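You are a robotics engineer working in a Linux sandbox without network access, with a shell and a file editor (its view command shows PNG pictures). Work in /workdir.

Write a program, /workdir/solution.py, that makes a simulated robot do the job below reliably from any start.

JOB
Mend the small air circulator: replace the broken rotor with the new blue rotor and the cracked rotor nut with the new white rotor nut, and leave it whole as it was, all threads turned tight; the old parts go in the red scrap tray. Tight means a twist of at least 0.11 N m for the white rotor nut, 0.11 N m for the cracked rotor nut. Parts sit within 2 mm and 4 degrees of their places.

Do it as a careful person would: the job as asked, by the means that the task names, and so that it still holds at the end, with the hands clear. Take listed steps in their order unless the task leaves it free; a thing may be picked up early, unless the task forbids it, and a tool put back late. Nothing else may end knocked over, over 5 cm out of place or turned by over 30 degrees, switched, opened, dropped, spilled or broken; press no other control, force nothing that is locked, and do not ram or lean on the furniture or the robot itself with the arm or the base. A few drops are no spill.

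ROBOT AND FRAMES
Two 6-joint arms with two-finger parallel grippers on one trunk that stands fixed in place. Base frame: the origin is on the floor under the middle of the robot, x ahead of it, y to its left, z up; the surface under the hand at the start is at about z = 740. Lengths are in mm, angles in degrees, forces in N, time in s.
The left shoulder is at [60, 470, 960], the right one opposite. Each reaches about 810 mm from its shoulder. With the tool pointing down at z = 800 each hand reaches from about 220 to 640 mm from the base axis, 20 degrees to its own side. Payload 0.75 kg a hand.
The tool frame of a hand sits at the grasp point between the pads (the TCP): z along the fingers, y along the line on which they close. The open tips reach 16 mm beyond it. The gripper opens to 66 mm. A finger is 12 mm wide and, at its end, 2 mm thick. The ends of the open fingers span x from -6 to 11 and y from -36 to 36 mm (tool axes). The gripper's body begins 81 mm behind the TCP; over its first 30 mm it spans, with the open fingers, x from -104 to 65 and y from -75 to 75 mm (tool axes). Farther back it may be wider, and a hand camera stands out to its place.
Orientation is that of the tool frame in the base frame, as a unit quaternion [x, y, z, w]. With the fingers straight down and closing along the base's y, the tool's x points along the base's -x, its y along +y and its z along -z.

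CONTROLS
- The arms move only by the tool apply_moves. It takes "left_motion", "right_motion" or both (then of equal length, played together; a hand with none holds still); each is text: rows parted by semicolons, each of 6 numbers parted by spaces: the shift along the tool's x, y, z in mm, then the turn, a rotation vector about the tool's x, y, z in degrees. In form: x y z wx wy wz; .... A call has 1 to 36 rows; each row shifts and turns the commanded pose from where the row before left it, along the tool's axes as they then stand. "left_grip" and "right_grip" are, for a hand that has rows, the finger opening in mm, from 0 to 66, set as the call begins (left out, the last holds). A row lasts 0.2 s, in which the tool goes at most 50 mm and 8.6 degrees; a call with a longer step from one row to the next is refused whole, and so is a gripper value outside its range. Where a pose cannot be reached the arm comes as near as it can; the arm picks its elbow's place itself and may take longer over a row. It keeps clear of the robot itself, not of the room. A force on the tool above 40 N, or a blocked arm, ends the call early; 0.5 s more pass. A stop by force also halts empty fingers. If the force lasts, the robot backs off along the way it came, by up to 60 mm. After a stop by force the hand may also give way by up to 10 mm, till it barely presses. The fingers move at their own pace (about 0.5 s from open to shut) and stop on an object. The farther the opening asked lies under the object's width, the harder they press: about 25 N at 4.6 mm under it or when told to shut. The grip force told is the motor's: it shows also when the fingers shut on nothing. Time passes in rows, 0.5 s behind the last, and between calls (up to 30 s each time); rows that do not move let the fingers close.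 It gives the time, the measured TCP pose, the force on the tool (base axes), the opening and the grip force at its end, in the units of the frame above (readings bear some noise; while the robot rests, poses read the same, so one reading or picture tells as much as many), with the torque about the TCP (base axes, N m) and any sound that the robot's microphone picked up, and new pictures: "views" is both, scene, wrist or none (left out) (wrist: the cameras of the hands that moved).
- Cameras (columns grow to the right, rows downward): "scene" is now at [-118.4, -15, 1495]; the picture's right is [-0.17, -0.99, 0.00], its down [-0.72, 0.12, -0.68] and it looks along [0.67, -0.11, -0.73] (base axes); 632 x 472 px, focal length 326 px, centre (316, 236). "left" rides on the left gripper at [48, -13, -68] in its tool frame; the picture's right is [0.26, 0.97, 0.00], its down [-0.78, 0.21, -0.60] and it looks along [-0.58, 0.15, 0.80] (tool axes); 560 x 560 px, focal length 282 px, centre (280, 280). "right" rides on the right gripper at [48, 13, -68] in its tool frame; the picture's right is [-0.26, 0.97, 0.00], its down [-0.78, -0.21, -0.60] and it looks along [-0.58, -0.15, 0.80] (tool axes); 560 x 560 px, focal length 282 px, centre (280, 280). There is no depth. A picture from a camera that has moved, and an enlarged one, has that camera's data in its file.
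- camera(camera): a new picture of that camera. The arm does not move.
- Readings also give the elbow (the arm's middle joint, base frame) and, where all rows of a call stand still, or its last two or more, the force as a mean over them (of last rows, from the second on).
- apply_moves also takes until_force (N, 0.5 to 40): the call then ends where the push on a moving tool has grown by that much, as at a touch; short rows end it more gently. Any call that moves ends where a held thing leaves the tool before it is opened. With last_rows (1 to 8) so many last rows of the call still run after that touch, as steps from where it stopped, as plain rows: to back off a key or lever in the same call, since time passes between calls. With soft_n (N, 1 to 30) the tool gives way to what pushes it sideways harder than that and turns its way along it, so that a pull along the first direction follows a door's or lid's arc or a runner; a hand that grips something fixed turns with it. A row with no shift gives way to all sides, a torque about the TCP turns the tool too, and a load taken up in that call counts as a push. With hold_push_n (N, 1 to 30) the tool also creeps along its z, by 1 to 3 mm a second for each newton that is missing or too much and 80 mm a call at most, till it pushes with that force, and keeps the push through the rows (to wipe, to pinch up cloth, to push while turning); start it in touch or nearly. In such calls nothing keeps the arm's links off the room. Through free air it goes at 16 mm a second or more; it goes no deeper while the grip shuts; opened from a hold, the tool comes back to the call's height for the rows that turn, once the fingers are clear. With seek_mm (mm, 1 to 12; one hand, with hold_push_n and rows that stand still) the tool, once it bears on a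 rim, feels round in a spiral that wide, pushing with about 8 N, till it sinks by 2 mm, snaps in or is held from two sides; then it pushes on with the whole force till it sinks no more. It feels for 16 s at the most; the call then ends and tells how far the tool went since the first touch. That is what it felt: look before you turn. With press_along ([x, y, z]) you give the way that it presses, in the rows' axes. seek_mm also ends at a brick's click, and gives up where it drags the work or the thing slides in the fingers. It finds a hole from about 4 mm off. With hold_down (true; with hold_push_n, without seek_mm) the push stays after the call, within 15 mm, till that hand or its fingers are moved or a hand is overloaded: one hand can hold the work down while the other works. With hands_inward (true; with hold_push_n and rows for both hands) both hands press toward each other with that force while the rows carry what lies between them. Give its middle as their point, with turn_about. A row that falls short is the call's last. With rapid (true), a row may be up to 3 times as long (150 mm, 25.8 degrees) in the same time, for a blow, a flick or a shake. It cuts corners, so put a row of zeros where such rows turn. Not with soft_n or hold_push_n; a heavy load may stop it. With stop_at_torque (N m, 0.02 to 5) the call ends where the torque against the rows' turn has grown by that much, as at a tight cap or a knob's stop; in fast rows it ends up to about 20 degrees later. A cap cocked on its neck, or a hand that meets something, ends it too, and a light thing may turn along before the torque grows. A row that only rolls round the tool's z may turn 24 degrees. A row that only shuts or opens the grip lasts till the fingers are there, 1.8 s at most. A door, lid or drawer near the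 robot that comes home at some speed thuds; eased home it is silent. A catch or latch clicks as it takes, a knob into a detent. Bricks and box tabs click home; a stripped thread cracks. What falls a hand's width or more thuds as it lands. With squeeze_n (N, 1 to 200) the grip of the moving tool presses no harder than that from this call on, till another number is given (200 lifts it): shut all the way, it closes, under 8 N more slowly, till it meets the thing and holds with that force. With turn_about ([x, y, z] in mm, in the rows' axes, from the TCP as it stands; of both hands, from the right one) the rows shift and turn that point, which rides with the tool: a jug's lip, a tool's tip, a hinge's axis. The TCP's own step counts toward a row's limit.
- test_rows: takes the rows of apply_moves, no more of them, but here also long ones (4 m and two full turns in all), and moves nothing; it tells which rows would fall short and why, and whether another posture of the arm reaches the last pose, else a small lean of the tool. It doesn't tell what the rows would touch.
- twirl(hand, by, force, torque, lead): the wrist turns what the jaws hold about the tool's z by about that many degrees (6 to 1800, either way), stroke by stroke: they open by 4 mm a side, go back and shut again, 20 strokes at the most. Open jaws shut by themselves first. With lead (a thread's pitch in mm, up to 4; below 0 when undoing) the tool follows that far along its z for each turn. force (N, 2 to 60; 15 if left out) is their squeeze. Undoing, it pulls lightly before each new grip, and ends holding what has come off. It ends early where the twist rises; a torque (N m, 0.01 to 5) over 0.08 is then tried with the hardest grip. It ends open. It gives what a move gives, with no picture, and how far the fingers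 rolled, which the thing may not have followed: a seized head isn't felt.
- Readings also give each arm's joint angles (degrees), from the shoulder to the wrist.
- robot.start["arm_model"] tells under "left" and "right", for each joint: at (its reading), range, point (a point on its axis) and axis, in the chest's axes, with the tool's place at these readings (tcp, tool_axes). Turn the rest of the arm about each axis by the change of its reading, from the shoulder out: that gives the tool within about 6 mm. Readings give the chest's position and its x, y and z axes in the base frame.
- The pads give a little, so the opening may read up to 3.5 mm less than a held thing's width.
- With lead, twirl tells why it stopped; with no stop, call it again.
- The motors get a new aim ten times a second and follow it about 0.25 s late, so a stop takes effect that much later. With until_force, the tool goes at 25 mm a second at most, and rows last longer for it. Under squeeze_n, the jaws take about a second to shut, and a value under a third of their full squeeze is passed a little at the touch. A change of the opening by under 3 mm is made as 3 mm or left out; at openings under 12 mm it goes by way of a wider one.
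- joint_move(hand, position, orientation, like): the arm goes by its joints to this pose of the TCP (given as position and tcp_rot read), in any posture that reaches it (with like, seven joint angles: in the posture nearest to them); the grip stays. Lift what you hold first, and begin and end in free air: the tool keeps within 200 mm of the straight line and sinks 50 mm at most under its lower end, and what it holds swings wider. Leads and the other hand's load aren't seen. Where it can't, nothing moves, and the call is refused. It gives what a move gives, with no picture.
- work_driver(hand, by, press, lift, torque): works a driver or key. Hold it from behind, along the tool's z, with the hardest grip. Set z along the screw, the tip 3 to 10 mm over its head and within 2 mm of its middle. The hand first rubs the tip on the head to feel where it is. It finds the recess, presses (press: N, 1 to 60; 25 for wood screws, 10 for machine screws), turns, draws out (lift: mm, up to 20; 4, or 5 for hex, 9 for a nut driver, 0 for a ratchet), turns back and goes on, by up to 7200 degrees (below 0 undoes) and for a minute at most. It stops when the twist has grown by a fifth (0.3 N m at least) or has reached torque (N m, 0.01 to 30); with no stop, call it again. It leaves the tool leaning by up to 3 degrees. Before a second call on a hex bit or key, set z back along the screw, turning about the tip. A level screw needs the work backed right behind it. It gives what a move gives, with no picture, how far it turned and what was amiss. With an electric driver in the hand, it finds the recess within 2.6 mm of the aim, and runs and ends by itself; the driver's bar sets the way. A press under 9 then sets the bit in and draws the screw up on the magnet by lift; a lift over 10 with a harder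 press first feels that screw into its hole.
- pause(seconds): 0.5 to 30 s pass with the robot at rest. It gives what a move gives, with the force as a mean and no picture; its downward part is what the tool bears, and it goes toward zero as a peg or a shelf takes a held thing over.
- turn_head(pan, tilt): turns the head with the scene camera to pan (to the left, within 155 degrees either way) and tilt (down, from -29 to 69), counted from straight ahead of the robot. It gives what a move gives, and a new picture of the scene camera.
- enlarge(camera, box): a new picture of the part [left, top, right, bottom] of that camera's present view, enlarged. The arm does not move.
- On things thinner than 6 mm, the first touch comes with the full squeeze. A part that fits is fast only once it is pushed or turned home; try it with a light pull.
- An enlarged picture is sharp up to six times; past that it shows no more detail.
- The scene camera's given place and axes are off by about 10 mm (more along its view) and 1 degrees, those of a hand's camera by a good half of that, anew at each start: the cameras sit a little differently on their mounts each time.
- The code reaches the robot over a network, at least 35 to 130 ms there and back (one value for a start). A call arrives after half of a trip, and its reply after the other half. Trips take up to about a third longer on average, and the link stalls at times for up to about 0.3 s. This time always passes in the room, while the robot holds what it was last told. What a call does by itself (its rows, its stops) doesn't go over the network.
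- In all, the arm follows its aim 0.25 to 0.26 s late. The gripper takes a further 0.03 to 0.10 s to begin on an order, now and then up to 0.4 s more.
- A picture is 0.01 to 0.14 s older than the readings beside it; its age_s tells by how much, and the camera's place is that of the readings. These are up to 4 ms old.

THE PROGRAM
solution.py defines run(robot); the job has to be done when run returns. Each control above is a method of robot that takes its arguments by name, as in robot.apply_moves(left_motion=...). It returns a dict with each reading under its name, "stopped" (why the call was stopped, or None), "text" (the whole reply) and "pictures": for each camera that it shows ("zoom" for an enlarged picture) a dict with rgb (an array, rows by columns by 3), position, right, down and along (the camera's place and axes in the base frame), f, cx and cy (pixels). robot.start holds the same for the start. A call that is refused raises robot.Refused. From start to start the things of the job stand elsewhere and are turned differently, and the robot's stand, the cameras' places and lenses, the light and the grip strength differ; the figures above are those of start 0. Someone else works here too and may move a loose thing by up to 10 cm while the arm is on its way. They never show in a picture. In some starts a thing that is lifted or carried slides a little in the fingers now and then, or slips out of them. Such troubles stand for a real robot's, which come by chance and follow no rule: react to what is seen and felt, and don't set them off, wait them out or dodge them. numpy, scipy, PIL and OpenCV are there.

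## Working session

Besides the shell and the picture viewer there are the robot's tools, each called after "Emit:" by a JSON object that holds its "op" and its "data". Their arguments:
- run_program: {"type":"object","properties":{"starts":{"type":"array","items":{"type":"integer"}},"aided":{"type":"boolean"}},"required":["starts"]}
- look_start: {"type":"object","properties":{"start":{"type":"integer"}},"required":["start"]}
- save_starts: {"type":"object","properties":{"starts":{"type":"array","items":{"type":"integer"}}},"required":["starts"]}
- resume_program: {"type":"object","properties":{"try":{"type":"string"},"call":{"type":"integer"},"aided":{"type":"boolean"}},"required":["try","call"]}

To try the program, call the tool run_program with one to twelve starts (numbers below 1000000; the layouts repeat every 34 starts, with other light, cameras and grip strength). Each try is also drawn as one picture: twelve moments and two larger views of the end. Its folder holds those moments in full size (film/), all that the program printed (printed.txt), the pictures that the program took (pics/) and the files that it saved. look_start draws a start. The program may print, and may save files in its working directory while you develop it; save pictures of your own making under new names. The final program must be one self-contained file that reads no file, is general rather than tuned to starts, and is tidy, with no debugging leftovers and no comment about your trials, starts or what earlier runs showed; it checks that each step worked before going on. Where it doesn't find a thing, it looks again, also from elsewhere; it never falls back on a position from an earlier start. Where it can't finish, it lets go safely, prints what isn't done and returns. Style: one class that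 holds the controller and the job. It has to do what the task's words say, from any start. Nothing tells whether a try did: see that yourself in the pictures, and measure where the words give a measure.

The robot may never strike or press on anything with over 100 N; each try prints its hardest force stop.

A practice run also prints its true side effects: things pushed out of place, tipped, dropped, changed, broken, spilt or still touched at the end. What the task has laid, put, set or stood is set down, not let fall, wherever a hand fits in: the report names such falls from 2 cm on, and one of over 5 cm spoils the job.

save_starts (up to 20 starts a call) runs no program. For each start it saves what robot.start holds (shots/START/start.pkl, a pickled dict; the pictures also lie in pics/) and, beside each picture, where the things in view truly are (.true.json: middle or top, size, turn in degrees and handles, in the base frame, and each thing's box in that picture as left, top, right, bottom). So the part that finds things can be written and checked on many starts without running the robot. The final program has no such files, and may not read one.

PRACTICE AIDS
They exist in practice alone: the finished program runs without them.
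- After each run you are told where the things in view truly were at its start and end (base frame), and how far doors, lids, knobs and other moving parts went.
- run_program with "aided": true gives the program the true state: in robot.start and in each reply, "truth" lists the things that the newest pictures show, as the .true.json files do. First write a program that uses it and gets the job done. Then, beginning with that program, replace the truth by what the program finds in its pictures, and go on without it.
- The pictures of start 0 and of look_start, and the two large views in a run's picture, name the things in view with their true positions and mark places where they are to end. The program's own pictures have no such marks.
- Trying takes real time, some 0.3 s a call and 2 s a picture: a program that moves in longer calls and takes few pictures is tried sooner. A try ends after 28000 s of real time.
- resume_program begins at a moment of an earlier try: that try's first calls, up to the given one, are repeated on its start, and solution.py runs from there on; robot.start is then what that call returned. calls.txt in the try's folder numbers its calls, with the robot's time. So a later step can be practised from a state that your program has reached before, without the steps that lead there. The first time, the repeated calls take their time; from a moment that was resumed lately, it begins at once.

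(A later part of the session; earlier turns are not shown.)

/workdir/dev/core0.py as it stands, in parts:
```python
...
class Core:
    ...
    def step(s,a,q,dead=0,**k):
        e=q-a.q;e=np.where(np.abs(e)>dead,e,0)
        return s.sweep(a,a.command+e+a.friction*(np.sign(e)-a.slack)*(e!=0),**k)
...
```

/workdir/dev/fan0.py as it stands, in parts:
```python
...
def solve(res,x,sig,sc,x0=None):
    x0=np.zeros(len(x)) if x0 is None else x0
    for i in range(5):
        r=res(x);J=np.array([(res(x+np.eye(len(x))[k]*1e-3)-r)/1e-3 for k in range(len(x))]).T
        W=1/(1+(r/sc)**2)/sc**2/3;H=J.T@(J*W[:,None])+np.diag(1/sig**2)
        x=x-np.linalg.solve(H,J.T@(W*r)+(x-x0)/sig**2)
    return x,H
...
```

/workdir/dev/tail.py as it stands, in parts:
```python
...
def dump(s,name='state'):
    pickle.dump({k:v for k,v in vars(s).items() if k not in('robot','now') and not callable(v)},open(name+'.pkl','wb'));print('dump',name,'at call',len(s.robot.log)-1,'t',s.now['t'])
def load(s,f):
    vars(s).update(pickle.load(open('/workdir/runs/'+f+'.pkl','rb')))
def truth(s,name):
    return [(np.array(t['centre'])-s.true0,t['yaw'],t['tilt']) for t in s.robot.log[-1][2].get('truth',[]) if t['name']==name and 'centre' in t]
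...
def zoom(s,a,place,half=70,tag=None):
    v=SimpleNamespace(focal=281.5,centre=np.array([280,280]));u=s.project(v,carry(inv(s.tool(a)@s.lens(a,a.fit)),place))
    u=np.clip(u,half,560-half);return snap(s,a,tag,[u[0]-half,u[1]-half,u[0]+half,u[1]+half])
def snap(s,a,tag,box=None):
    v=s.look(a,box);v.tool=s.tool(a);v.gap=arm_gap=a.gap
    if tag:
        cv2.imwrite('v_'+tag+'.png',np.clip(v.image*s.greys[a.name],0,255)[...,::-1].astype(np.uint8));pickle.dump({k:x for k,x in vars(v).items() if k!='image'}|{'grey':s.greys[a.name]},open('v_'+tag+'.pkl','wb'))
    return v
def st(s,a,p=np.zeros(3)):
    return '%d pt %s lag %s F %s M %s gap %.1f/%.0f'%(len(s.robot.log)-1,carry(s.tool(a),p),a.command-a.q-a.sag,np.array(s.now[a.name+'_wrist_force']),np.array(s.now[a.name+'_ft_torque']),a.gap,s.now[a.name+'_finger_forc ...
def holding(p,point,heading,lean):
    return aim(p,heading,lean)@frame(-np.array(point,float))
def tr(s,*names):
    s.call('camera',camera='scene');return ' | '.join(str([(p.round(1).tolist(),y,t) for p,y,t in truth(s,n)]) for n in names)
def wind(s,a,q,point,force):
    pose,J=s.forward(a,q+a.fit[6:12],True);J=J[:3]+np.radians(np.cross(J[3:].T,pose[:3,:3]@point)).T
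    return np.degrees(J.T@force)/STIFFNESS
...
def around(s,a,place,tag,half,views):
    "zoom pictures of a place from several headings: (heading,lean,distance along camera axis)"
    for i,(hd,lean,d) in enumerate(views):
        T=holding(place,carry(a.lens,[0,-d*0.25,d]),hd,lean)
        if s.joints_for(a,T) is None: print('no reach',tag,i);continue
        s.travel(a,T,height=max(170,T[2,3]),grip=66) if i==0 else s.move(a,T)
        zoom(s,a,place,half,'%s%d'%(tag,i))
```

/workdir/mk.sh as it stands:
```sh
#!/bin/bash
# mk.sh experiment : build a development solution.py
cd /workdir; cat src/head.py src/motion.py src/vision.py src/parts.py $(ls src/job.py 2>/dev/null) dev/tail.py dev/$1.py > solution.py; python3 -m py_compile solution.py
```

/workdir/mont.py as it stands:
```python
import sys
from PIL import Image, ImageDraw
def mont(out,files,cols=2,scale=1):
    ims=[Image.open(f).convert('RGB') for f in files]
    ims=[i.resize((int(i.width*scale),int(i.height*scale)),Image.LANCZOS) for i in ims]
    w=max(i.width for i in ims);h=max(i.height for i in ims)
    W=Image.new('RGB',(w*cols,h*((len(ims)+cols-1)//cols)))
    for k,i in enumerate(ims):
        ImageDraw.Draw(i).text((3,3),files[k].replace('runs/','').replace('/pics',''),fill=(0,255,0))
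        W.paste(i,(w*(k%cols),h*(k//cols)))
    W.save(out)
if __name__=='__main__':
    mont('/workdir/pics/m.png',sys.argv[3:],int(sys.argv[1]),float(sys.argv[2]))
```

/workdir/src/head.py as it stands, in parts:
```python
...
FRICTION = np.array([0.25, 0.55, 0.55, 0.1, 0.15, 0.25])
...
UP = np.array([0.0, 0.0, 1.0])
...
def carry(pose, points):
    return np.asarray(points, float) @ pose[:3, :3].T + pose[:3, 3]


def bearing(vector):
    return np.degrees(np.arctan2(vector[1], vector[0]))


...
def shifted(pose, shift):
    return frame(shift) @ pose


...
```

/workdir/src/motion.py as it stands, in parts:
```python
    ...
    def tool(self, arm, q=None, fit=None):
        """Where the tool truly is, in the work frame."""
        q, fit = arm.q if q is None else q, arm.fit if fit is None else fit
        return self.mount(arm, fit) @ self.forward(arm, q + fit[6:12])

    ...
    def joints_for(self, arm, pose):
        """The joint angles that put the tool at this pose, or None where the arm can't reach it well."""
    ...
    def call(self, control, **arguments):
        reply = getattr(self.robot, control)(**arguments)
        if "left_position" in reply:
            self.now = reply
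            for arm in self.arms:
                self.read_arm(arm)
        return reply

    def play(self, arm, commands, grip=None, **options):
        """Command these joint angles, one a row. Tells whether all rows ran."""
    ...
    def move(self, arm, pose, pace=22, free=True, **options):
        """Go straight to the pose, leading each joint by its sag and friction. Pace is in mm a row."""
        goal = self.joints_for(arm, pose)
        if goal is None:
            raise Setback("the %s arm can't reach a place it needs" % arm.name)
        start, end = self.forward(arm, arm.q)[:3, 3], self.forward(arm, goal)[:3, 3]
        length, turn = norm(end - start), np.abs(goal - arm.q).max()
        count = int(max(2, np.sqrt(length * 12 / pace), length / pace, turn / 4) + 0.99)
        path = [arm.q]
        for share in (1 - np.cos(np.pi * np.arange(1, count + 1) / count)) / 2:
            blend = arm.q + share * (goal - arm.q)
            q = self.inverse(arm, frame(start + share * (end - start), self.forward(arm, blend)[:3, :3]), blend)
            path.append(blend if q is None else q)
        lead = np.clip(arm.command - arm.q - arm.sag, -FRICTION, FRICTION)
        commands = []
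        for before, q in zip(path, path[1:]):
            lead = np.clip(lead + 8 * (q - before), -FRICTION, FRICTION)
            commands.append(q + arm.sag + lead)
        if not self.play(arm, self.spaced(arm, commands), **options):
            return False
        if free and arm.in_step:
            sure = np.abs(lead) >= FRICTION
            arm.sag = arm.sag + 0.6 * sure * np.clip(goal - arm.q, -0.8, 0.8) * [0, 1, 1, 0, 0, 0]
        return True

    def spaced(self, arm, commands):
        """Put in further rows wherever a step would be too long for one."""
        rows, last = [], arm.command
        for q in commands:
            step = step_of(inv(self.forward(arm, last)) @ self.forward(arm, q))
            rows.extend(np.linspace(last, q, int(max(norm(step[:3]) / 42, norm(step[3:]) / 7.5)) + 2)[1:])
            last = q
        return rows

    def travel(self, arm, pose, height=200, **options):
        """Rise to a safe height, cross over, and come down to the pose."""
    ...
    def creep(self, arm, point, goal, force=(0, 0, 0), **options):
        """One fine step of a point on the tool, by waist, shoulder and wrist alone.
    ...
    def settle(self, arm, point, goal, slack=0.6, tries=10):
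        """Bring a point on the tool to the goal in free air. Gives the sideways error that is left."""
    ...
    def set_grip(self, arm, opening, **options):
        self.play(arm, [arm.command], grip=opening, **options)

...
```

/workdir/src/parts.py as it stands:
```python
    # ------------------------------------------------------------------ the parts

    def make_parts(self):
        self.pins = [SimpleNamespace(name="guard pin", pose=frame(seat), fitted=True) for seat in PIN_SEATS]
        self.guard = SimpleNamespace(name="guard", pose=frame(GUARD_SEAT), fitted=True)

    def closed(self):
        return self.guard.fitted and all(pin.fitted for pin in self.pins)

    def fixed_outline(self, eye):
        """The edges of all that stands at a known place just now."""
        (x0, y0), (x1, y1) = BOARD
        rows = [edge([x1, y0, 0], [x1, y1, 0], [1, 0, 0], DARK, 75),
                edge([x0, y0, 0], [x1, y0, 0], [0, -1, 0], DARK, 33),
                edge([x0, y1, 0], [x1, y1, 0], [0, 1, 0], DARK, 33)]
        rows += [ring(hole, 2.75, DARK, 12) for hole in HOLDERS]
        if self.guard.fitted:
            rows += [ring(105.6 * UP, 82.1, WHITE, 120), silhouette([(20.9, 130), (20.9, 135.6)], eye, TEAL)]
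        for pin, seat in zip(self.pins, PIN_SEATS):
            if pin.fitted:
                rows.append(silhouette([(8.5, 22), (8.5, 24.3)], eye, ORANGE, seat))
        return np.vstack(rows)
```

```bash
cd /workdir && R=$(ls -d runs/* | tail -1); echo $R; cat $R/out.txt; tail -1 $R/calls.txt
```

```text
runs/021_start0
6 pt [  0.21  -4.19 111.91] lag [-0.09 -0.38  0.05 -0.05  0.35 -0.05] F [-3.4 -1.2  0.1] M [-0.06 -0.08  0.03] gap 24.4/25
dump g at call 6 t 414.1
8 pt [  0.11  -4.51 111.9 ] lag [-0.11 -0.36  0.02  0.07  0.32 -0.47] F [-0.3  0.8 -1.2] M [-0.01  0.   -0.09] gap 24.4/24 hd 10.9 
9 pt [  0.11  -4.61 111.8 ] lag [-0.1  -0.36 -0.    0.07  0.35 -1.04] F [-0.9 -0.4  0.6] M [ 0.03 -0.01 -0.16] gap 24.3/25 hd 11.8 
10 pt [  0.21  -4.61 111.8 ] lag [-0.1  -0.37  0.01  0.07  0.35 -1.04] F [-1.2  0.4 -0.6] M [ 0.06 -0.01 -0.18] gap 24.1/25 hd 13.3 
11 pt [  0.1   -4.61 111.8 ] lag [-0.09 -0.41  0.09  0.03  0.22 -0.54] F [-2.4 -0.5 -0.2] M [ 0.08 -0.04 -0.01] gap 23.8/25 hd 15.3 [([-1.0, -5.0, 109.0], -93.0, 0)] | [([-9.0, -7.0, 86.0], -101.0, 0)]
13 pt [  0.    -4.51 111.9 ] lag [-0.11 -0.37  0.04  0.05  0.27 -1.35] F [0.2 0.3 0.6] M [-0.01  0.03 -0.29] gap 23.5/25 hd 22.5 
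14 pt [ -0.11  -4.41 111.9 ] lag [-0.12 -0.4   0.1   0.05  0.19 -0.86] F [-0.7  1.3 -0.4] M [-0.07  0.04 -0.22] gap 23.4/25 hd 31.0 
15 pt [ -0.22  -4.3  111.9 ] lag [-0.09 -0.43  0.14 -0.07  0.12 -0.91] F [-1.1 -1.2 -0.1] M [-0.07 -0.1  -0.19] gap 23.4/25 hd 38.9 
16 pt [ -0.31  -4.11 111.9 ] lag [-0.18 -0.41  0.11  0.08  0.16 -0.78] F [-3.3 -0.9 -0.4] M [-0.04 -0.13 -0.13] gap 23.4/25 hd 47.1 [([-1.0, -5.0, 109.0], -63.0, 0)] | [([-9.0, -7.0, 86.0], -101.0, 0)]
dump state at call 18 t 421.7
real time 25 cpu 1
245 421.9 s enlarge
```

```bash
cd /workdir && cat > dev/x6.py <<'E'
def main(s):
    load(s,'021_start0/state');s.true0=np.array([470,-235,749]);a=s.right
    G=np.array([0,0,8.]);P=np.array([-1,-4,112.]);hd=10
    print(tr(s,'cracked rotor nut','broken rotor','front guard','small fan body'))
    for k in range(6):
        t=s.now['t'];r=s.call('twirl',hand='right',by=-360,force=20,lead=-1.5);print('%.0f s'%(s.now['t']-t),r['text'][:420] if k==0 else '',{k:v for k,v in r.items() if not k.startswith(('left','right','chest','pict','truth','text','head'))})
        print(st(s,a,G),'hd %.1f'%bearing(-s.tool(a)[:3,0]),a.q,tr(s,'cracked rotor nut','broken rotor','small fan body'))
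        zoom(s,a,P,90,'b%d'%k)
        if a.gap<26: break
    dump(s)
E
./mk.sh x6
```

```text
(no output)
```

Emit:
{"op": "resume_program", "data": {"try": "runs/021_start0", "call": 245, "aided": true}}

```text
start 0: the program ran to its end; ended at 870 s after 19 calls; force stops 0; side effects: none; picture: runs/022_start0/film.png
truly, at the start (base frame, mm): blue rotor middle [520.0, -61.0, 763.0], turned -90.0 degrees; front guard middle [470.0, -235.0, 864.0], turned -90.0 degrees; white rotor nut middle [326.0, -233.0, 758.0], turned 18.0 degrees; guard pin middle [470.0, -143.0, 854.0], turned -90.0 degrees; guard pin middle [470.0, -327.0, 854.0], turned -90.0 degrees; broken rotor middle [463.0, -238.0, 835.0], turned -90.0 degrees; cracked rotor nut middle [470.0, -235.0, 858.0], turned -90.0 degrees; red scrap tray top [450.0, 119.0, 753.0], turned -90.0 degrees; small fan body middle [470.0, -235.0, 804.0], turned -90.0 degrees; red scrap tray middle [450.0, 119.0, 760.0], turned -90.0 degrees; fan parts board middle [450.0, -170.0, 750.0], turned -90.0 degrees
truly, at the end (base frame, mm): blue rotor middle [520.0, -61.0, 763.0], turned -90.0 degrees; front guard middle [501.0, -440.0, 770.0], turned -98.0 degrees; white rotor nut middle [326.0, -233.0, 758.0], turned 18.0 degrees; guard pin middle [340.0, -480.0, 762.0], turned -74.0 degrees; guard pin middle [340.0, -420.0, 762.0], turned -57.0 degrees; broken rotor middle [471.0, -247.0, 835.0], turned 6.0 degrees; cracked rotor nut middle [467.0, -240.0, 859.0], turned 122.0 degrees; red scrap tray top [450.0, 119.0, 753.0], turned -90.0 degrees; small fan body middle [467.0, -240.0, 804.0], turned -92.0 degrees; fan parts board middle [450.0, -170.0, 750.0], turned -90.0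 degrees; small air circulator leaflet middle [754.0, -249.0, 873.0], turned -91.0 degrees; red scrap tray middle [450.0, 119.0, 760.0], turned -90.0 degrees
```

```bash
cd /workdir && R=$(ls -d runs/* | tail -1); echo $R; cat $R/out.txt; tail -1 $R/calls.txt; python3 mont.py 4 0.6 $R/v_*.png
```

```text
runs/022_start0
[([-1.0, -5.0, 109.0], -63.0, 0)] | [([-9.0, -7.0, 86.0], -101.0, 0)] | [([31.0, -205.0, 21.0], -98.0, 0)] | [([-1.0, -5.0, 55.0], -92.0, 0)]
95 s t: 517.0
left_position: [342.0, 465.1, 1012.0]
left_tcp_rot: [0.001, 1.0, -0.023, 0.021]
left_wrist_force: [-0.3, 0.1, 0.1]
left_mean force: [0.46, -0.27, 0.28]
left_ft_torque: [0.02, 0.03, 0.03]
left_finger_gap: 66.0
left_finger_force: 0.1
left_joint angles: [-0.9, -15.2, 0.0, 115.6, 2.8, 77.4, -1.6]
left_elbow: [39.0, 469.9, 1264.9]
right_position: [468.9, -238.5, 850.5]
right_tcp_rot: [0.996, -0.089, 0.006, 0.01]
 {'stopped': None, 't': 517.0, 'fingers rolled': -229.0, 'strokes': 6}
2 pt [-1.53 -2.54 97.31] lag [ -0.71  -1.47  -1.16   0.87   2.75 119.3 ] F [-1.2  0.1 -0.1] M [ 0.02 -0.04 -0.03] gap 65.6/0 hd 168.1 [  30.09   30.55   86.82   -1.53   62.69 -139.05] [([-2.0, -4.0, 110.0], 114.0, 0)] | [([-4.0, -12.0, 86.0], -45.0, 1)] | [([-2.0, -4.0, 55.0], -92.0, 0)]
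80 s  {'stopped': None, 't': 596.5, 'fingers rolled': -60.0, 'strokes': 4}
5 pt [-2.98 -4.44 97.67] lag [-1.06 -0.95 -2.01  2.05  3.24 72.51] F [2.4 1.5 0.3] M [ 0.04  0.07 -0.04] gap 65.7/0 hd 122.2 [ 30.43  30.03  87.67  -2.72  62.21 -92.25] [([-2.0, -5.0, 110.0], 114.0, 0)] | [([6.0, -2.0, 86.0], 83.0, 1)] | [([-2.0, -5.0, 55.0], -92.0, 0)]
78 s  {'stopped': None, 't': 674.8, 'fingers rolled': -242.0, 'strokes': 4}
8 pt [ 0.62 -4.25 94.07] lag [ -1.16  -2.05  -0.87   2.8    2.84 148.79] F [-0.8  0.3 -0.4] M [-0.01 -0.05 -0.04] gap 65.5/0 hd -161.0 [  30.53   31.13   86.53   -3.46   62.6  -168.54] [([-2.0, -5.0, 110.0], 122.0, 0)] | [([-3.0, -13.0, 86.0], -28.0, 0)] | [([-2.0, -5.0, 55.0], -92.0, 0)]
65 s  {'stopped': None, 't': 739.6, 'fingers rolled': -3.0, 'strokes': 3}
11 pt [ 1.59 -1.89 99.05] lag [ -1.98  -1.85  -0.22   4.42   2.12 126.09] F [ 1.3 -0.1  1.2] M [-0.06  0.02 -0.07] gap 66.0/0 hd 177.9 [  31.35   30.93   85.88   -5.08   63.32 -145.84] [([-2.0, -5.0, 110.0], 122.0, 0)] | [([0.0, -13.0, 86.0], -7.0, 0)] | [([-2.0, -5.0, 55.0], -92.0, 0)]
61 s  {'stopped': None, 't': 800.4, 'fingers rolled': -3.0, 'strokes': 3}
14 pt [ 1.49 -0.6  91.51] lag [ -2.7   -3.54   1.08   5.85   0.99 155.28] F [-0.5  0.   0.9] M [ 0.05 -0.07  0.  ] gap 65.6/0 hd -151.7 [  32.07   32.63   84.58   -6.51   64.45 -175.02] [([-2.0, -5.0, 110.0], 122.0, 0)] | [([0.0, -13.0, 86.0], -5.0, 0)] | [([-2.0, -5.0, 55.0], -92.0, 0)]
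70 s  {'stopped': None, 't': 870.0, 'fingers rolled': -3.0, 'strokes': 3}
17 pt [ 0.68  1.41 95.19] lag [ -3.08  -3.91   2.48   6.05  -1.04 152.63] F [-0.4  0.4  0.8] M [-0.04  0.01 -0.01] gap 66.0/0 hd -154.1 [  32.45   33.     83.18   -6.71   66.49 -172.38] [([-3.0, -5.0, 110.0], 122.0, 0)] | [([1.0, -12.0, 86.0], 6.0, 0)] | [([-3.0, -5.0, 55.0], -92.0, 0)]
dump state at call 19 t 870.0
real time 455 cpu 1
264 870.2 s enlarge
```

```bash
cd /workdir && python3 - <<'E'
s=open('src/motion.py').read()
old=s[s.index("        lead = np.clip(arm.command - arm.q - arm.sag, -FRICTION, FRICTION)\n        commands = []"):s.index("    def spaced(")]
new='''        return self.follow(arm, path, free, **options)

    def follow(self, arm, path, free=False, **options):
        """Run through these joint angles. In free air, learn the arm's sag from where it ends."""
        lead = np.clip(arm.command - arm.q - arm.sag, -FRICTION, FRICTION)
        commands = []
        for before, q in zip(path, path[1:]):
            lead = np.clip(lead + 8 * (q - before), -FRICTION, FRICTION)
            commands.append(q + arm.sag + lead)
        if not self.play(arm, self.spaced(arm, commands), **options):
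            return False
        if free and arm.in_step:
            sure = np.abs(lead) >= FRICTION
            arm.sag = arm.sag + 0.6 * sure * np.clip(path[-1] - arm.q, -0.8, 0.8) * [0, 1, 1, 0, 0, 0]
        return True

'''
open('src/motion.py','w').write(s.replace(old,new))
E
cat >> dev/tail.py <<'E'
def sweep(s,a,P,G,h0,h1,lean=0,**o):
    return s.follow(a,[s.joints_for(a,holding(P,G,h,lean)) for h in np.linspace(h0,h1,int(abs(h1-h0)/7)+2)],**o)
E
cat > dev/x6.py <<'E'
def main(s):
    load(s,'020_start0/state');s.true0=np.array([470,-235,749]);a=s.right
    G=np.array([0,0,8.]);P=np.array([-1,-4.5,112.]);az=30
    s.travel(a,holding(P+25*UP,G,az-90,0),height=180,grip=38)
    s.move(a,holding(P,G,az-90,0));s.settle(a,G,P,.8,4);print(st(s,a,G),tr(s,'cracked rotor nut','broken rotor','small fan body'))
    for k in range(12):
        s.set_grip(a,0)
        if k==0:
            for h in range(-90,-30,6): sweep(s,a,P,G,az+h,az+h+6);print(h,'%.2f %.2f'%((a.command-a.q)[5],s.now['right_ft_torque'][2]),end='; ')
            sweep(s,a,P,G,az-30,az+90)
        else: sweep(s,a,P,G,az-90,az+90)
        print(st(s,a,G));z0=carry(s.tool(a),G)[2];c=a.command
        s.creep(a,G,carry(s.tool(a),G)+4*UP,force=2*UP);z1=carry(s.tool(a),G)[2]
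        print(' pull %.1f %.1f'%(z1-z0,s.now['right_wrist_force'][2]),tr(s,'cracked rotor nut','broken rotor','small fan body'))
        if z1-z0>3.5: break
        s.play(a,s.spaced(a,[c]));s.set_grip(a,38);sweep(s,a,P,G,az+90,az-90);P=P+.7*UP
    s.move(a,shifted(s.tool(a),25*UP),free=False);zoom(s,a,P,90,'b');print(tr(s,'cracked rotor nut','broken rotor','small fan body'));dump(s)
E
./mk.sh x6
```

```text
(no output)
```

Emit:
{"op": "resume_program", "data": {"try": "runs/020_start0", "call": 227, "aided": true}}

```text
start 0: the program ran to its end; ended at 615 s after 105 calls; force stops 0; side effects: none; picture: runs/023_start0/film.png
truly, at the start (base frame, mm): blue rotor middle [520.0, -61.0, 763.0], turned -90.0 degrees; front guard middle [470.0, -235.0, 864.0], turned -90.0 degrees; white rotor nut middle [326.0, -233.0, 758.0], turned 18.0 degrees; guard pin middle [470.0, -143.0, 854.0], turned -90.0 degrees; guard pin middle [470.0, -327.0, 854.0], turned -90.0 degrees; broken rotor middle [463.0, -238.0, 835.0], turned -90.0 degrees; cracked rotor nut middle [470.0, -235.0, 858.0], turned -90.0 degrees; red scrap tray top [450.0, 119.0, 753.0], turned -90.0 degrees; small fan body middle [470.0, -235.0, 804.0], turned -90.0 degrees; red scrap tray middle [450.0, 119.0, 760.0], turned -90.0 degrees; fan parts board middle [450.0, -170.0, 750.0], turned -90.0 degrees
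truly, at the end (base frame, mm): blue rotor middle [520.0, -61.0, 763.0], turned -90.0 degrees; front guard middle [501.0, -439.0, 770.0], turned -97.0 degrees; white rotor nut middle [326.0, -233.0, 758.0], turned 18.0 degrees; guard pin middle [340.0, -480.0, 762.0], turned -74.0 degrees; guard pin middle [341.0, -420.0, 762.0], turned -57.0 degrees; broken rotor middle [468.0, -249.0, 835.0], turned -49.0 degrees; cracked rotor nut middle [471.0, -241.0, 864.0], turned -129.0 degrees; red scrap tray top [450.0, 119.0, 753.0], turned -90.0 degrees; small fan body middle [471.0, -241.0, 804.0], turned -78.0 degrees; fan parts board middle [450.0, -170.0, 750.0], turned -90.0 degrees; small air circulator leaflet middle [754.0, -249.0, 873.0], turned -91.0 degrees; red scrap tray middle [450.0, 119.0, 760.0], turned -90.0 degrees
```

```bash
cd /workdir && R=$(ls -d runs/* | tail -1); echo $R; cat $R/out.txt; tail -1 $R/calls.txt
```

```text
runs/023_start0
7 pt [ -1.05  -4.32 110.89] lag [-0.03 -0.66 -0.04 -0.06  0.16  0.04] F [ 1.2  0.5 -1.2] M [-0.02  0.05 -0.04] gap 38.0/0 [([-1.0, -4.0, 109.0], -94.0, 0)] | [([-8.0, -7.0, 86.0], -93.0, 0)] | [([-1.0, -4.0, 55.0], -94.0, 0)]
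-90 -0.63 -0.07; -84 -0.70 -0.07; -78 -0.83 -0.07; -72 -0.97 -0.07; -66 -0.95 -0.08; -60 -1.04 -0.07; -54 -0.54 -0.09; -48 -1.26 -0.28; -42 -0.96 -0.25; -36 -0.80 -0.24; 20 pt [ -0.31  -4.43 112.39] lag [ 0.15 -0.47  0.49  0.25  0.08 -1.12] F [2.5 1.3 1.1] M [ 0.12 -0.08 -0.11] gap 23.4/25
 pull 0.1 -5.5 [([0.0, -5.0, 110.0], 54.0, 0)] | [([-4.0, -12.0, 86.0], -52.0, 0)] | [([0.0, -5.0, 55.0], -81.0, 0)]
27 pt [  1.61  -6.73 112.79] lag [ 0.26 -0.2   0.03  0.19  0.21 -0.3 ] F [ 1.2 -1.3 -0.7] M [-0.22  0.09 -0.04] gap 23.3/25
 pull 0.0 -2.9 [([1.0, -5.0, 110.0], -127.0, 0)] | [([-3.0, -12.0, 86.0], -51.0, 0)] | [([1.0, -5.0, 55.0], -80.0, 0)]
34 pt [  2.62  -7.36 114.29] lag [ 0.36 -0.22  0.46  0.46  0.03 -1.06] F [ 0.5 -1.7  0.2] M [ 0.1   0.04 -0.08] gap 23.3/25
 pull -0.0 -5.1 [([2.0, -6.0, 111.0], 52.0, 0)] | [([-1.0, -13.0, 86.0], -50.0, 0)] | [([2.0, -6.0, 55.0], -78.0, 0)]
41 pt [  3.62  -8.19 114.58] lag [ 0.26 -0.31  0.82  0.63 -0.02 -0.9 ] F [2.7 0.2 4. ] M [ 0.02  0.14 -0.1 ] gap 23.3/25
 pull 0.1 -8.9 [([2.0, -6.0, 111.0], -128.0, 0)] | [([-1.0, -13.0, 86.0], -50.0, 0)] | [([2.0, -6.0, 55.0], -78.0, 0)]
48 pt [  2.71  -7.98 114.78] lag [ 0.23 -0.39  0.64  0.53  0.06 -1.14] F [ 0.8 -1.2  3.2] M [ 0.11  0.   -0.11] gap 23.3/25
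 pull -0.0 -5.2 [([2.0, -6.0, 112.0], 51.0, 0)] | [([-1.0, -13.0, 86.0], -50.0, 0)] | [([2.0, -6.0, 55.0], -78.0, 0)]
55 pt [  2.6   -8.37 115.38] lag [ 0.34 -0.48  0.61  0.42  0.02 -1.02] F [ 1.3 -1.1  0.1] M [ 0.06 -0.08 -0.15] gap 23.3/26
 pull 0.1 -5.2 [([1.0, -6.0, 112.0], -129.0, 0)] | [([-2.0, -13.0, 86.0], -50.0, 0)] | [([1.0, -7.0, 55.0], -79.0, 0)]
62 pt [  2.58  -8.68 116.37] lag [ 0.31 -0.48  0.69  0.48 -0.14 -0.68] F [-0.7 -1.4 -0.5] M [-0.2  -0.07 -0.09] gap 23.3/26
 pull 0.1 -4.5 [([1.0, -6.0, 113.0], 51.0, 0)] | [([-2.0, -13.0, 86.0], -50.0, 0)] | [([1.0, -6.0, 55.0], -78.0, 0)]
69 pt [  3.52 -10.62 116.86] lag [ 0.49 -0.48  0.44  0.81  0.17 -0.94] F [ 1.9 -1.1  0.3] M [-0.08 -0.04 -0.07] gap 23.3/25
 pull 0.1 -6.6 [([1.0, -7.0, 113.0], -130.0, 0)] | [([-2.0, -14.0, 86.0], -49.0, 0)] | [([1.0, -7.0, 55.0], -78.0, 0)]
76 pt [  2.39  -9.29 117.37] lag [ 0.32 -0.52  0.45  0.59  0.07 -0.55] F [ 1.3 -1.2  0.7] M [-0.09 -0.16 -0.07] gap 23.4/25
 pull -0.0 -4.8 [([1.0, -7.0, 114.0], 51.0, 0)] | [([-2.0, -14.0, 86.0], -49.0, 0)] | [([1.0, -7.0, 55.0], -78.0, 0)]
83 pt [  1.99  -8.79 117.77] lag [ 0.33 -0.53  0.39  0.59  0.12 -0.88] F [ 2.5 -1.9  0.2] M [-0.06 -0.08 -0.07] gap 23.4/26
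 pull -0.0 -4.5 [([1.0, -7.0, 114.0], -130.0, 0)] | [([-2.0, -14.0, 86.0], -49.0, 0)] | [([1.0, -7.0, 55.0], -78.0, 0)]
90 pt [  3.    -9.83 118.86] lag [ 0.37 -0.55  0.52  0.87  0.05 -0.78] F [ 1.7 -0.9  1.2] M [-0.02 -0.11 -0.09] gap 23.4/25
 pull 0.1 -5.9 [([1.0, -6.0, 115.0], 51.0, 0)] | [([-2.0, -14.0, 86.0], -49.0, 0)] | [([1.0, -7.0, 55.0], -77.0, 0)]
97 pt [  2.29  -8.49 119.27] lag [ 0.23 -0.59  0.53  0.59  0.06 -0.89] F [-1.1 -2.1 -0.2] M [ 0.03 -0.13 -0.09] gap 23.4/25
 pull 0.0 -3.5 [([1.0, -6.0, 115.0], -129.0, 0)] | [([-2.0, -14.0, 86.0], -49.0, 0)] | [([1.0, -6.0, 55.0], -78.0, 0)]
[([1.0, -6.0, 115.0], -129.0, 0)] | [([-2.0, -14.0, 86.0], -49.0, 0)] | [([1.0, -6.0, 55.0], -78.0, 0)]
dump state at call 105 t 615.1
real time 311 cpu 2
332 615.4 s camera
```

```bash
cd /workdir && python3 - <<'E'
s=open('src/motion.py').read()
s=s.replace('''    def follow(self, arm, path, free=False, **options):
        """Run through these joint angles. In free air, learn the arm's sag from where it ends."""
''','''    def follow(self, arm, path, free=False, wound=0, **options):
        """Run through these joint angles. In free air, learn the arm's sag from where it ends."""
''').replace("            commands.append(q + arm.sag + lead)\n        if not self.play(arm, self.spaced(arm, commands), **options):","            commands.append(q + arm.sag + lead + wound)\n        if not self.play(arm, self.spaced(arm, commands, 3 if options.get(\"rapid\") else 1), **options):")
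s=s.replace("def spaced(self, arm, commands):","def spaced(self, arm, commands, haste=1):").replace("int(max(norm(step[:3]) / 42, norm(step[3:]) / 7.5)) + 2)","int(max(norm(step[:3]) / 42, norm(step[3:]) / 7.5) / haste) + 2)")
open('src/motion.py','w').write(s)
s=open('dev/tail.py').read()
s=s.replace("int(abs(h1-h0)/7)+2)]","int(abs(h1-h0)/(21 if o.get('rapid') else 7))+2)]")
open('dev/tail.py','w').write(s)
E
cat > dev/x6.py <<'E'
def yaws(s):
    s.call('camera',camera='scene');return [(truth(s,n) or [(0,None)])[0][1] for n in ('cracked rotor nut','broken rotor','small fan body')]
def main(s):
    load(s,'020_start0/state');s.true0=np.array([470,-235,749]);a=s.right
    G=np.array([0,0,8.]);P=np.array([-1,-4.5,113.]);az=30;H=140
    s.travel(a,holding(P+25*UP,G,az-H,0),height=180,grip=38)
    s.move(a,holding(P,G,az-H,0));s.settle(a,G,P,.8,4);print(st(s,a,G),yaws(s))
    for k in range(16):
        s.set_grip(a,0);p0=carry(s.tool(a),G)
        if k==0:
            print(yaws(s));w=wind(s,a,a.q,G,-8*UP)
            for h in range(0,90,6): sweep(s,a,P,G,az-H+h,az-H+h+6,wound=w);print(h+6,'%.2f %.2f Fz %.0f gap %.1f'%((a.command-a.q)[5],s.now['right_ft_torque'][2],s.now['right_wrist_force'][2],a.gap),yaws(s))
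            sweep(s,a,P,G,az-H+90,az+H,rapid=True)
        else: sweep(s,a,P,G,az-H,az+H,rapid=True)
        p1=carry(s.tool(a),G);P[:2]=(p0+p1)[:2]/2;c=a.command
        if k>5: s.creep(a,G,p1+4*UP,force=2*UP)
        z1=carry(s.tool(a),G)[2]
        print(k,len(s.robot.log)-1,s.now['t'],p0,p1,'pull %.1f %.1f'%(z1-p1[2],s.now['right_wrist_force'][2]),tr(s,'cracked rotor nut','small fan body'))
        if z1-p1[2]>3.5: break
        P=P+2*H/360*UP;s.set_grip(a,38);sweep(s,a,P,G,az+H,az-H,rapid=True)
    s.move(a,shifted(s.tool(a),25*UP),free=False);zoom(s,a,P,90,'b');print(tr(s,'cracked rotor nut','broken rotor','small fan body'));dump(s)
E
./mk.sh x6
```

```text
(no output)
```

Emit:
{"op": "resume_program", "data": {"try": "runs/020_start0", "call": 227, "aided": true}}

```text
start 0: the program ran to its end; ended at 591 s after 130 calls; force stops 0; side effects: none; picture: runs/024_start0/film.png
truly, at the start (base frame, mm): blue rotor middle [520.0, -61.0, 763.0], turned -90.0 degrees; front guard middle [470.0, -235.0, 864.0], turned -90.0 degrees; white rotor nut middle [326.0, -233.0, 758.0], turned 18.0 degrees; guard pin middle [470.0, -143.0, 854.0], turned -90.0 degrees; guard pin middle [470.0, -327.0, 854.0], turned -90.0 degrees; broken rotor middle [463.0, -238.0, 835.0], turned -90.0 degrees; cracked rotor nut middle [470.0, -235.0, 858.0], turned -90.0 degrees; red scrap tray top [450.0, 119.0, 753.0], turned -90.0 degrees; small fan body middle [470.0, -235.0, 804.0], turned -90.0 degrees; red scrap tray middle [450.0, 119.0, 760.0], turned -90.0 degrees; fan parts board middle [450.0, -170.0, 750.0], turned -90.0 degrees
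truly, at the end (base frame, mm): blue rotor middle [520.0, -61.0, 763.0], turned -90.0 degrees; front guard middle [501.0, -440.0, 770.0], turned -97.0 degrees; white rotor nut middle [326.0, -233.0, 758.0], turned 18.0 degrees; guard pin middle [340.0, -480.0, 762.0], turned -74.0 degrees; guard pin middle [341.0, -420.0, 762.0], turned -57.0 degrees; broken rotor middle [479.0, -252.0, 835.0], turned -42.0 degrees; cracked rotor nut middle [481.0, -245.0, 863.0], turned -91.0 degrees; red scrap tray top [450.0, 119.0, 753.0], turned -90.0 degrees; small fan body middle [481.0, -245.0, 804.0], turned -74.0 degrees; fan parts board middle [450.0, -170.0, 750.0], turned -90.0 degrees; small air circulator leaflet middle [754.0, -249.0, 873.0], turned -91.0 degrees; red scrap tray middle [450.0, 119.0, 760.0], turned -90.0 degrees
```

```bash
cd /workdir && R=$(ls -d runs/* | tail -1); echo $R; cat $R/out.txt; tail -1 $R/calls.txt
```

```text
runs/024_start0
5 pt [ -1.15  -4.52 112.79] lag [-0.22 -0.18  0.03 -0.09  0.09  0.02] F [-3.7 -1.7 -0.8] M [-0.01 -0.03  0.01] gap 38.0/0 [-94.0, -93.0, -94.0]
[-94.0, -93.0, -94.0]
6 -0.72 -0.27 Fz 4 gap 23.9 [-88.0, -93.0, -94.0]
12 -0.92 -0.24 Fz 14 gap 23.9 [-82.0, -93.0, -94.0]
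18 -0.79 -0.20 Fz 15 gap 23.9 [-76.0, -93.0, -94.0]
24 -0.73 -0.15 Fz 15 gap 23.9 [-70.0, -93.0, -94.0]
30 -0.64 -0.12 Fz 15 gap 23.8 [-64.0, -93.0, -94.0]
36 -0.79 -0.10 Fz 15 gap 23.8 [-57.0, -93.0, -94.0]
42 -0.55 -0.12 Fz 15 gap 23.8 [-51.0, -93.0, -94.0]
48 -0.31 -0.08 Fz 11 gap 23.6 [-44.0, -93.0, -94.0]
54 -0.44 -0.11 Fz 11 gap 23.6 [-38.0, -93.0, -94.0]
60 -0.56 -0.09 Fz 13 gap 23.6 [-32.0, -93.0, -94.0]
66 -0.50 -0.12 Fz 13 gap 23.5 [-25.0, -93.0, -94.0]
72 -0.75 -0.09 Fz 13 gap 23.5 [-19.0, -93.0, -94.0]
78 -0.69 -0.13 Fz 15 gap 23.5 [-13.0, -93.0, -94.0]
84 -0.83 -0.12 Fz 15 gap 23.5 [-7.0, -93.0, -94.0]
90 -0.64 -0.15 Fz 13 gap 23.5 [-1.0, -93.0, -94.0]
0 39 435.8 [ -1.15  -4.52 112.79] [ -1.16  -4.43 113.19] pull 0.0 6.7 [([-1.0, -4.0, 110.0], -170.0, 0)] | [([-1.0, -4.0, 55.0], -94.0, 0)]
1 44 445.8 [ -1.16  -3.92 112.09] [ -0.54  -4.4  112.8 ] pull 0.0 2.2 [([-1.0, -4.0, 111.0], 107.0, 0)] | [([-1.0, -4.0, 55.0], -94.0, 0)]
2 49 455.6 [ -1.16  -3.89 112.7 ] [ -0.15  -4.12 113.69] pull 0.0 2.1 [([-1.0, -4.0, 112.0], 23.0, 0)] | [([-1.0, -4.0, 55.0], -93.0, 0)]
3 54 464.8 [ -0.84  -3.2  114.2 ] [  0.06  -4.52 114.69] pull 0.0 2.6 [([-1.0, -4.0, 112.0], -58.0, 0)] | [([-1.0, -4.0, 55.0], -93.0, 0)]
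4 59 473.8 [  0.17  -1.48 116.31] [  2.12  -5.21 116.8 ] pull 0.0 1.3 [([0.0, -5.0, 113.0], -139.0, 0)] | [([0.0, -5.0, 55.0], -93.0, 0)]
5 64 482.9 [  0.99  -1.38 119.71] [  3.21  -5.43 120.5 ] pull 0.0 8.0 [([0.0, -5.0, 114.0], 140.0, 0)] | [([0.0, -5.0, 55.0], -92.0, 0)]
6 70 493.6 [  1.38   0.71 116.32] [ 10.85  -8.52 118.63] pull -0.0 -7.6 [([7.0, -8.0, 116.0], 55.0, 2)] | [([8.0, -8.0, 56.0], -81.0, 1)]
7 76 503.5 [ 10.67  -2.4  126.85] [ 15.21  -8.44 126.54] pull 2.2 -2.1 [([11.0, -8.0, 118.0], -29.0, 0)] | [([10.0, -8.0, 55.0], -80.0, 0)]
8 82 513.4 [ 13.71  -2.1  125.36] [ 18.28 -12.02 124.41] pull 1.3 -2.1 [([14.0, -11.0, 117.0], -172.0, 2)] | [([13.0, -11.0, 55.0], -75.0, 0)]
  STOP 87 apply_moves stopped in row 4 (right hand): the held thing left the tool; the commanded pose is now the measured one
9 88 521.9 [ 16.7   -4.02 126.75] [ 11.53   5.78 124.39] pull 2.0 -2.4 [([14.0, -11.0, 115.0], 56.0, 0)] | [([14.0, -11.0, 55.0], -75.0, 0)]
10 94 533.2 [ 16.02   4.4  127.78] [ 15.36   3.6  123.77] pull 1.8 -2.1 [([14.0, -12.0, 114.0], -164.0, 0)] | [([14.0, -12.0, 55.0], -75.0, 0)]
11 100 543.0 [ 19.43   3.17 129.38] [ 15.91   5.24 122.06] pull 3.4 -1.1 [([13.0, -11.0, 114.0], 12.0, 0)] | [([13.0, -11.0, 55.0], -74.0, 0)]
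12 106 553.5 [ 20.72   1.66 129.58] [ 15.97   5.13 120.96] pull 2.5 -1.4 [([13.0, -11.0, 113.0], -167.0, 0)] | [([13.0, -11.0, 55.0], -74.0, 0)]
13 112 563.9 [ 21.12   1.77 131.48] [ 17.34   5.24 122.07] pull 1.5 -2.2 [([12.0, -11.0, 113.0], 133.0, 0)] | [([12.0, -11.0, 55.0], -74.0, 0)]
14 118 573.9 [ 22.43   1.84 132.68] [ 19.03   4.44 122.57] pull 0.6 -2.9 [([11.0, -10.0, 113.0], -167.0, 0)] | [([11.0, -10.0, 55.0], -72.0, 0)]
15 124 584.3 [ 26.48  -6.1  144.16] [ 19.94   5.24 122.78] pull 2.8 -2.5 [([11.0, -9.0, 114.0], -99.0, 0)] | [([11.0, -9.0, 55.0], -74.0, 0)]
[([11.0, -10.0, 114.0], -91.0, 0)] | [([9.0, -17.0, 86.0], -42.0, 0)] | [([11.0, -10.0, 55.0], -74.0, 0)]
dump state at call 130 t 590.9
real time 312 cpu 2
357 591.2 s camera
```

```bash
cd /workdir && cat > dev/t.py <<'E'
import pickle,numpy as np,sys
np.set_printoptions(precision=2,suppress=True,linewidth=200)
L=pickle.load(open('runs/024_start0/log.pkl','rb'))
for i in list(range(39,83)):
    n,k,r,_=L[i]
    if n!='apply_moves': continue
    rows=np.array([[float(v) for v in x.split()] for x in k['right_motion'].split(';')])
    print(i,r['t'],len(rows),k.get('right_grip'),'sum',rows.sum(0),np.array(r['right_joint angles'])[[0,1,3,4,5,6]],r['right_position'],r['right_wrist_force'],r['right_finger_gap'])
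E
python3 dev/t.py
```

```text
39 435.8 10 None sum [  -4.21    2.68  -10.7    -0.51   -1.44 -189.91] [  29.6   29.4   85.4   -0.7   65.8 -141.2] [469.4, -240.4, 866.4] [-3.9, -2.0, 6.7] 23.5
41 437.8 1 38.0 sum [0. 0. 0. 0. 0. 0.] [  29.6   29.4   85.4   -0.7   65.8 -141.5] [469.2, -240.2, 866.5] [-0.6, -0.6, -0.4] 38.5
42 441.2 14 None sum [ -0.12  -0.43  -1.36  -0.46  -0.38 280.65] [ 29.6  29.5  85.4  -0.7  65.5 137.8] [470.2, -240.0, 865.5] [0.2, 1.3, 0.5] 38.5
43 442.2 1 0.0 sum [0. 0. 0. 0. 0. 0.] [ 29.6  29.5  85.4  -0.7  65.6 138.3] [469.4, -239.9, 865.3] [0.4, -0.9, 2.7] 23.8
44 445.8 14 None sum [  -2.75    2.21   -1.92    0.34   -0.4  -280.44] [  29.5   29.5   85.4   -0.6   65.5 -141.8] [470.0, -240.4, 866.0] [1.2, 1.2, 2.2] 23.5
46 447.7 1 38.0 sum [0. 0. 0. 0. 0. 0.] [  29.5   29.5   85.4   -0.5   65.5 -141.9] [469.9, -240.2, 866.0] [1.1, 0.2, 0.5] 38.5
47 451.2 14 None sum [ -0.58  -2.06  -1.77  -0.38  -0.41 280.5 ] [ 29.5  29.5  85.4  -0.6  65.5 137.5] [469.8, -240.3, 866.0] [1.5, 0.6, -0.3] 38.5
48 452.2 1 0.0 sum [0. 0. 0. 0. 0. 0.] [ 29.5  29.5  85.4  -0.4  65.7 137.8] [469.4, -239.9, 865.9] [1.2, 0.0, -0.2] 24.6
49 455.6 14 None sum [  -1.48    2.48   -1.88    0.17   -0.38 -280.55] [  29.5   29.4   85.3   -0.7   65.7 -141.4] [470.4, -240.1, 866.9] [-1.2, -1.7, 2.1] 24.3
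51 456.8 1 38.0 sum [0. 0. 0. 0. 0. 0.] [  29.6   29.4   85.3   -0.8   65.4 -141.8] [471.0, -239.8, 866.7] [0.9, 1.1, 0.3] 38.3
52 460.3 14 None sum [ -0.11  -1.69  -1.84  -0.29  -0.4  280.59] [ 29.6  29.4  85.2  -0.4  65.7 137.7] [470.1, -238.8, 867.3] [1.4, 0.8, -0.8] 38.3
53 461.3 1 0.0 sum [0. 0. 0. 0. 0. 0.] [ 29.6  29.4  85.2  -0.5  65.9 138.3] [469.7, -239.2, 867.4] [0.6, 0.6, 0.3] 25.1
54 464.8 14 None sum [  -2.19    2.72   -1.15    0.29   -0.44 -280.46] [  29.5   29.4   85.1   -0.8   65.9 -141.2] [470.6, -240.5, 867.9] [0.3, -0.6, 2.6] 25.1
56 465.9 1 38.0 sum [0. 0. 0. 0. 0. 0.] [  29.5   29.4   85.1   -0.6   65.8 -142.1] [470.8, -239.5, 868.0] [0.0, -0.3, -0.6] 38.1
57 469.3 14 None sum [ -0.78  -1.46  -1.32  -0.45  -0.47 280.53] [ 29.5  29.4  84.8  -0.5  65.9 137.5] [472.1, -238.7, 869.6] [2.1, 0.5, -0.7] 38.1
58 470.4 1 0.0 sum [0. 0. 0. 0. 0. 0.] [ 29.7  29.4  84.8  -0.4  66.  138. ] [470.7, -237.5, 869.5] [0.8, 2.3, 0.3] 24.8
59 473.8 14 None sum [  -3.96    1.67    0.19    0.52   -0.63 -280.42] [  29.3   29.1   85.1   -0.7   65.7 -141.3] [472.6, -241.2, 870.0] [2.4, 0.4, 1.3] 24.8
61 475.0 1 38.0 sum [0. 0. 0. 0. 0. 0.] [  29.3   29.1   85.1   -0.7   65.9 -141.7] [471.8, -241.6, 870.3] [0.4, -0.7, -0.9] 37.7
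62 478.4 14 None sum [ -0.59  -4.37   0.21  -0.51  -0.54 280.23] [ 29.6  29.1  84.5  -0.6  66.3 137.6] [472.4, -238.5, 873.1] [-1.8, -0.6, -0.8] 37.7
63 479.4 1 0.0 sum [0. 0. 0. 0. 0. 0.] [ 29.7  29.1  84.5  -0.5  66.4 138.1] [471.5, -237.4, 872.9] [-1.5, -0.2, 0.2] 23.9
64 482.9 14 None sum [  -3.61    2.7     2.83    0.66   -0.77 -280.37] [  29.2   29.1   84.5   -0.8   66.4 -141.3] [473.7, -241.4, 873.7] [-3.0, -1.3, 8.0] 23.9
66 484.9 1 38.0 sum [0. 0. 0. 0. 0. 0.] [  29.2   29.1   84.5   -0.7   66.4 -141.6] [473.5, -241.1, 873.7] [-0.1, -0.2, 0.7] 38.0
67 488.3 14 None sum [ -1.21  -2.65   0.9   -0.62  -0.7  280.32] [ 29.6  29.7  84.1  -0.7  65.9 137.7] [474.5, -237.0, 869.8] [1.2, 1.6, 0.9] 38.0
68 489.3 1 0.0 sum [0. 0. 0. 0. 0. 0.] [ 29.9  29.8  84.2  -0.5  66.4 138.1] [471.9, -235.3, 869.5] [-1.4, -0.3, -0.1] 23.3
69 492.8 14 None sum [  -4.44    3.92   -1.35    0.32   -0.49 -280.19] [  28.5   29.6   84.    -1.    65.5 -141.3] [481.2, -244.5, 871.8] [6.2, 1.7, 0.2] 23.3
70 493.6 1 None sum [ 10.04   2.32 -14.14   1.26   2.24   1.61] [  28.5   29.6   84.    -1.1   65.5 -141.3] [481.4, -244.8, 871.8] [3.4, 2.2, -7.6] 23.3
72 494.7 1 38.0 sum [0. 0. 0. 0. 0. 0.] [  28.5   29.    84.1   -1.1   65.  -141.2] [483.4, -243.7, 876.2] [5.0, 3.2, -1.0] 38.3
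73 498.2 14 None sum [ -5.59  -6.04   5.79  -1.24  -1.8  278.83] [ 29.1  29.3  82.9  -0.7  66.6 137.5] [481.1, -238.8, 880.0] [0.6, -0.7, 0.2] 38.3
74 499.2 1 0.0 sum [0. 0. 0. 0. 0. 0.] [ 29.1  29.3  82.9  -0.8  66.6 138.1] [481.0, -238.4, 880.0] [0.0, 0.1, 0.8] 23.3
75 502.6 14 None sum [  -4.42   -0.4     8.32    1.38   -1.24 -280.55] [  28.4   29.4   82.7   -1.1   66.6 -141.5] [485.5, -244.4, 879.7] [1.1, -1.3, 5.9] 23.4
76 503.5 1 None sum [ 10.55   2.8  -22.33   1.45   2.77   1.62] [  28.4   29.1   82.7   -1.3   66.6 -141.6] [486.0, -244.7, 881.9] [1.7, 0.6, -2.1] 23.4
78 504.6 1 38.0 sum [0. 0. 0. 0. 0. 0.] [  28.4   29.1   82.7   -1.4   66.7 -141.5] [485.9, -244.9, 882.3] [1.2, 1.5, -2.7] 38.4
79 508.1 14 None sum [ -3.22  -4.41  13.33  -1.52  -2.27 278.97] [ 28.3  30.3  81.4  -0.8  67.5 137. ] [487.6, -242.8, 878.5] [-0.5, -0.6, 1.3] 38.4
80 509.1 1 0.0 sum [0. 0. 0. 0. 0. 0.] [ 28.9  30.3  81.4  -0.5  67.7 137.4] [484.1, -238.1, 878.5] [-2.3, 0.4, 1.2] 23.4
81 512.5 14 None sum [  -2.89    1.74    6.49    0.99   -0.9  -280.46] [  27.8   30.5   81.2   -1.2   68.1 -141.9] [488.7, -247.9, 877.6] [-4.8, -4.0, 4.8] 23.4
82 513.4 1 None sum [  5.52   5.33 -17.72   0.48   1.66   1.48] [  27.8   30.4   81.2   -1.3   68.2 -142.2] [488.9, -248.0, 878.9] [2.3, 1.4, -2.1] 23.4
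```

```bash
cd /workdir && cat >> dev/tail.py <<'E'
def tw(s,a,P,G,h0,h1,lean=0,wound=0,step=21,**o):
    qs=[s.joints_for(a,holding(P,G,h,lean))+a.sag+wound for h in np.linspace(h0,h1,int(abs(h1-h0)/step)+2)[1:]]
    return s.play(a,s.spaced(a,qs,3 if step>7 else 1),**(dict(rapid=True) if step>7 else {}),**o)
def midplanes(P,*TG):
    A=np.array([T[:2,1] for T,G in TG]);b=np.array([T[:2,1]@(carry(T,G)-P)[:2] for T,G in TG]);return P+np.r_[np.linalg.solve(A.T@A+.2*np.eye(2),A.T@b),0]
E
cat > dev/x6.py <<'E'
def main(s):
    load(s,'020_start0/state');s.true0=np.array([470,-235,749]);a=s.right
    G=np.array([0,0,8.]);P=np.array([-1,-4.5,114.]);az=30;H=135
    s.travel(a,holding(P+25*UP,G,az-H,0),height=180,grip=38)
    s.move(a,holding(P,G,az-H,0));s.settle(a,G,P,.8,4)
    for k in range(9):
        if k: s.set_grip(a,38);P=P+2*H/360*UP;tw(s,a,P,G,az+H,az-H)
        s.set_grip(a,0);T0=s.tool(a)
        if k==0:
            w=wind(s,a,a.q,G,-8*UP);s.play(a,s.spaced(a,[a.command+w]));tw(s,a,P,G,az-H,az-H+50,wound=w,step=5);tw(s,a,P,G,az-H+50,az+H)
        else: tw(s,a,P,G,az-H,az+H)
        T1=s.tool(a);P=midplanes(P,(T0,G),(T1,G))
        print(k,s.now['t'],carry(T0,G),carry(T1,G),P,tr(s,'cracked rotor nut','small fan body'))
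    s.move(a,shifted(s.tool(a),8*UP),free=False);print(st(s,a,G))
    s.move(a,shifted(s.tool(a),20*UP),free=False);zoom(s,a,P+15*UP,90,'b');print(tr(s,'cracked rotor nut','broken rotor','small fan body'))
    S=np.array([-120,110,14.]);s.travel(a,holding(S+25*UP,G,60,0),height=170);zoom(s,a,S+20*UP,70,'c');s.move(a,holding(S,G,60,0),free=False);print(st(s,a,G));s.set_grip(a,40)
    s.move(a,holding(S+40*UP,G,60,0),free=False);print(tr(s,'cracked rotor nut'))
    around(s,a,S*[1,1,0]+9*UP,'d',70,[(60,0,130),(0,20,130),(120,20,130)])
    F=P*[1,1,0]
    around(s,a,F+100*UP,'e',90,[(0,0,140),(40,35,130),(-50,30,130)])
    Q=F+97*UP;G=np.array([0,0,11.])
    s.travel(a,holding(Q+25*UP,G,az,0),height=180,grip=42);s.move(a,holding(Q,G,az,0));s.settle(a,G,Q,.8,4);s.set_grip(a,0);print(st(s,a,G));snap(s,a,'f');dump(s,'g')
    for z in (8,20,45): s.move(a,holding(Q+z*UP,G,az,0),free=False);print(st(s,a,G),tr(s,'broken rotor','small fan body'))
    snap(s,a,'g');dump(s)
E
./mk.sh x6
```

```text
(no output)
```

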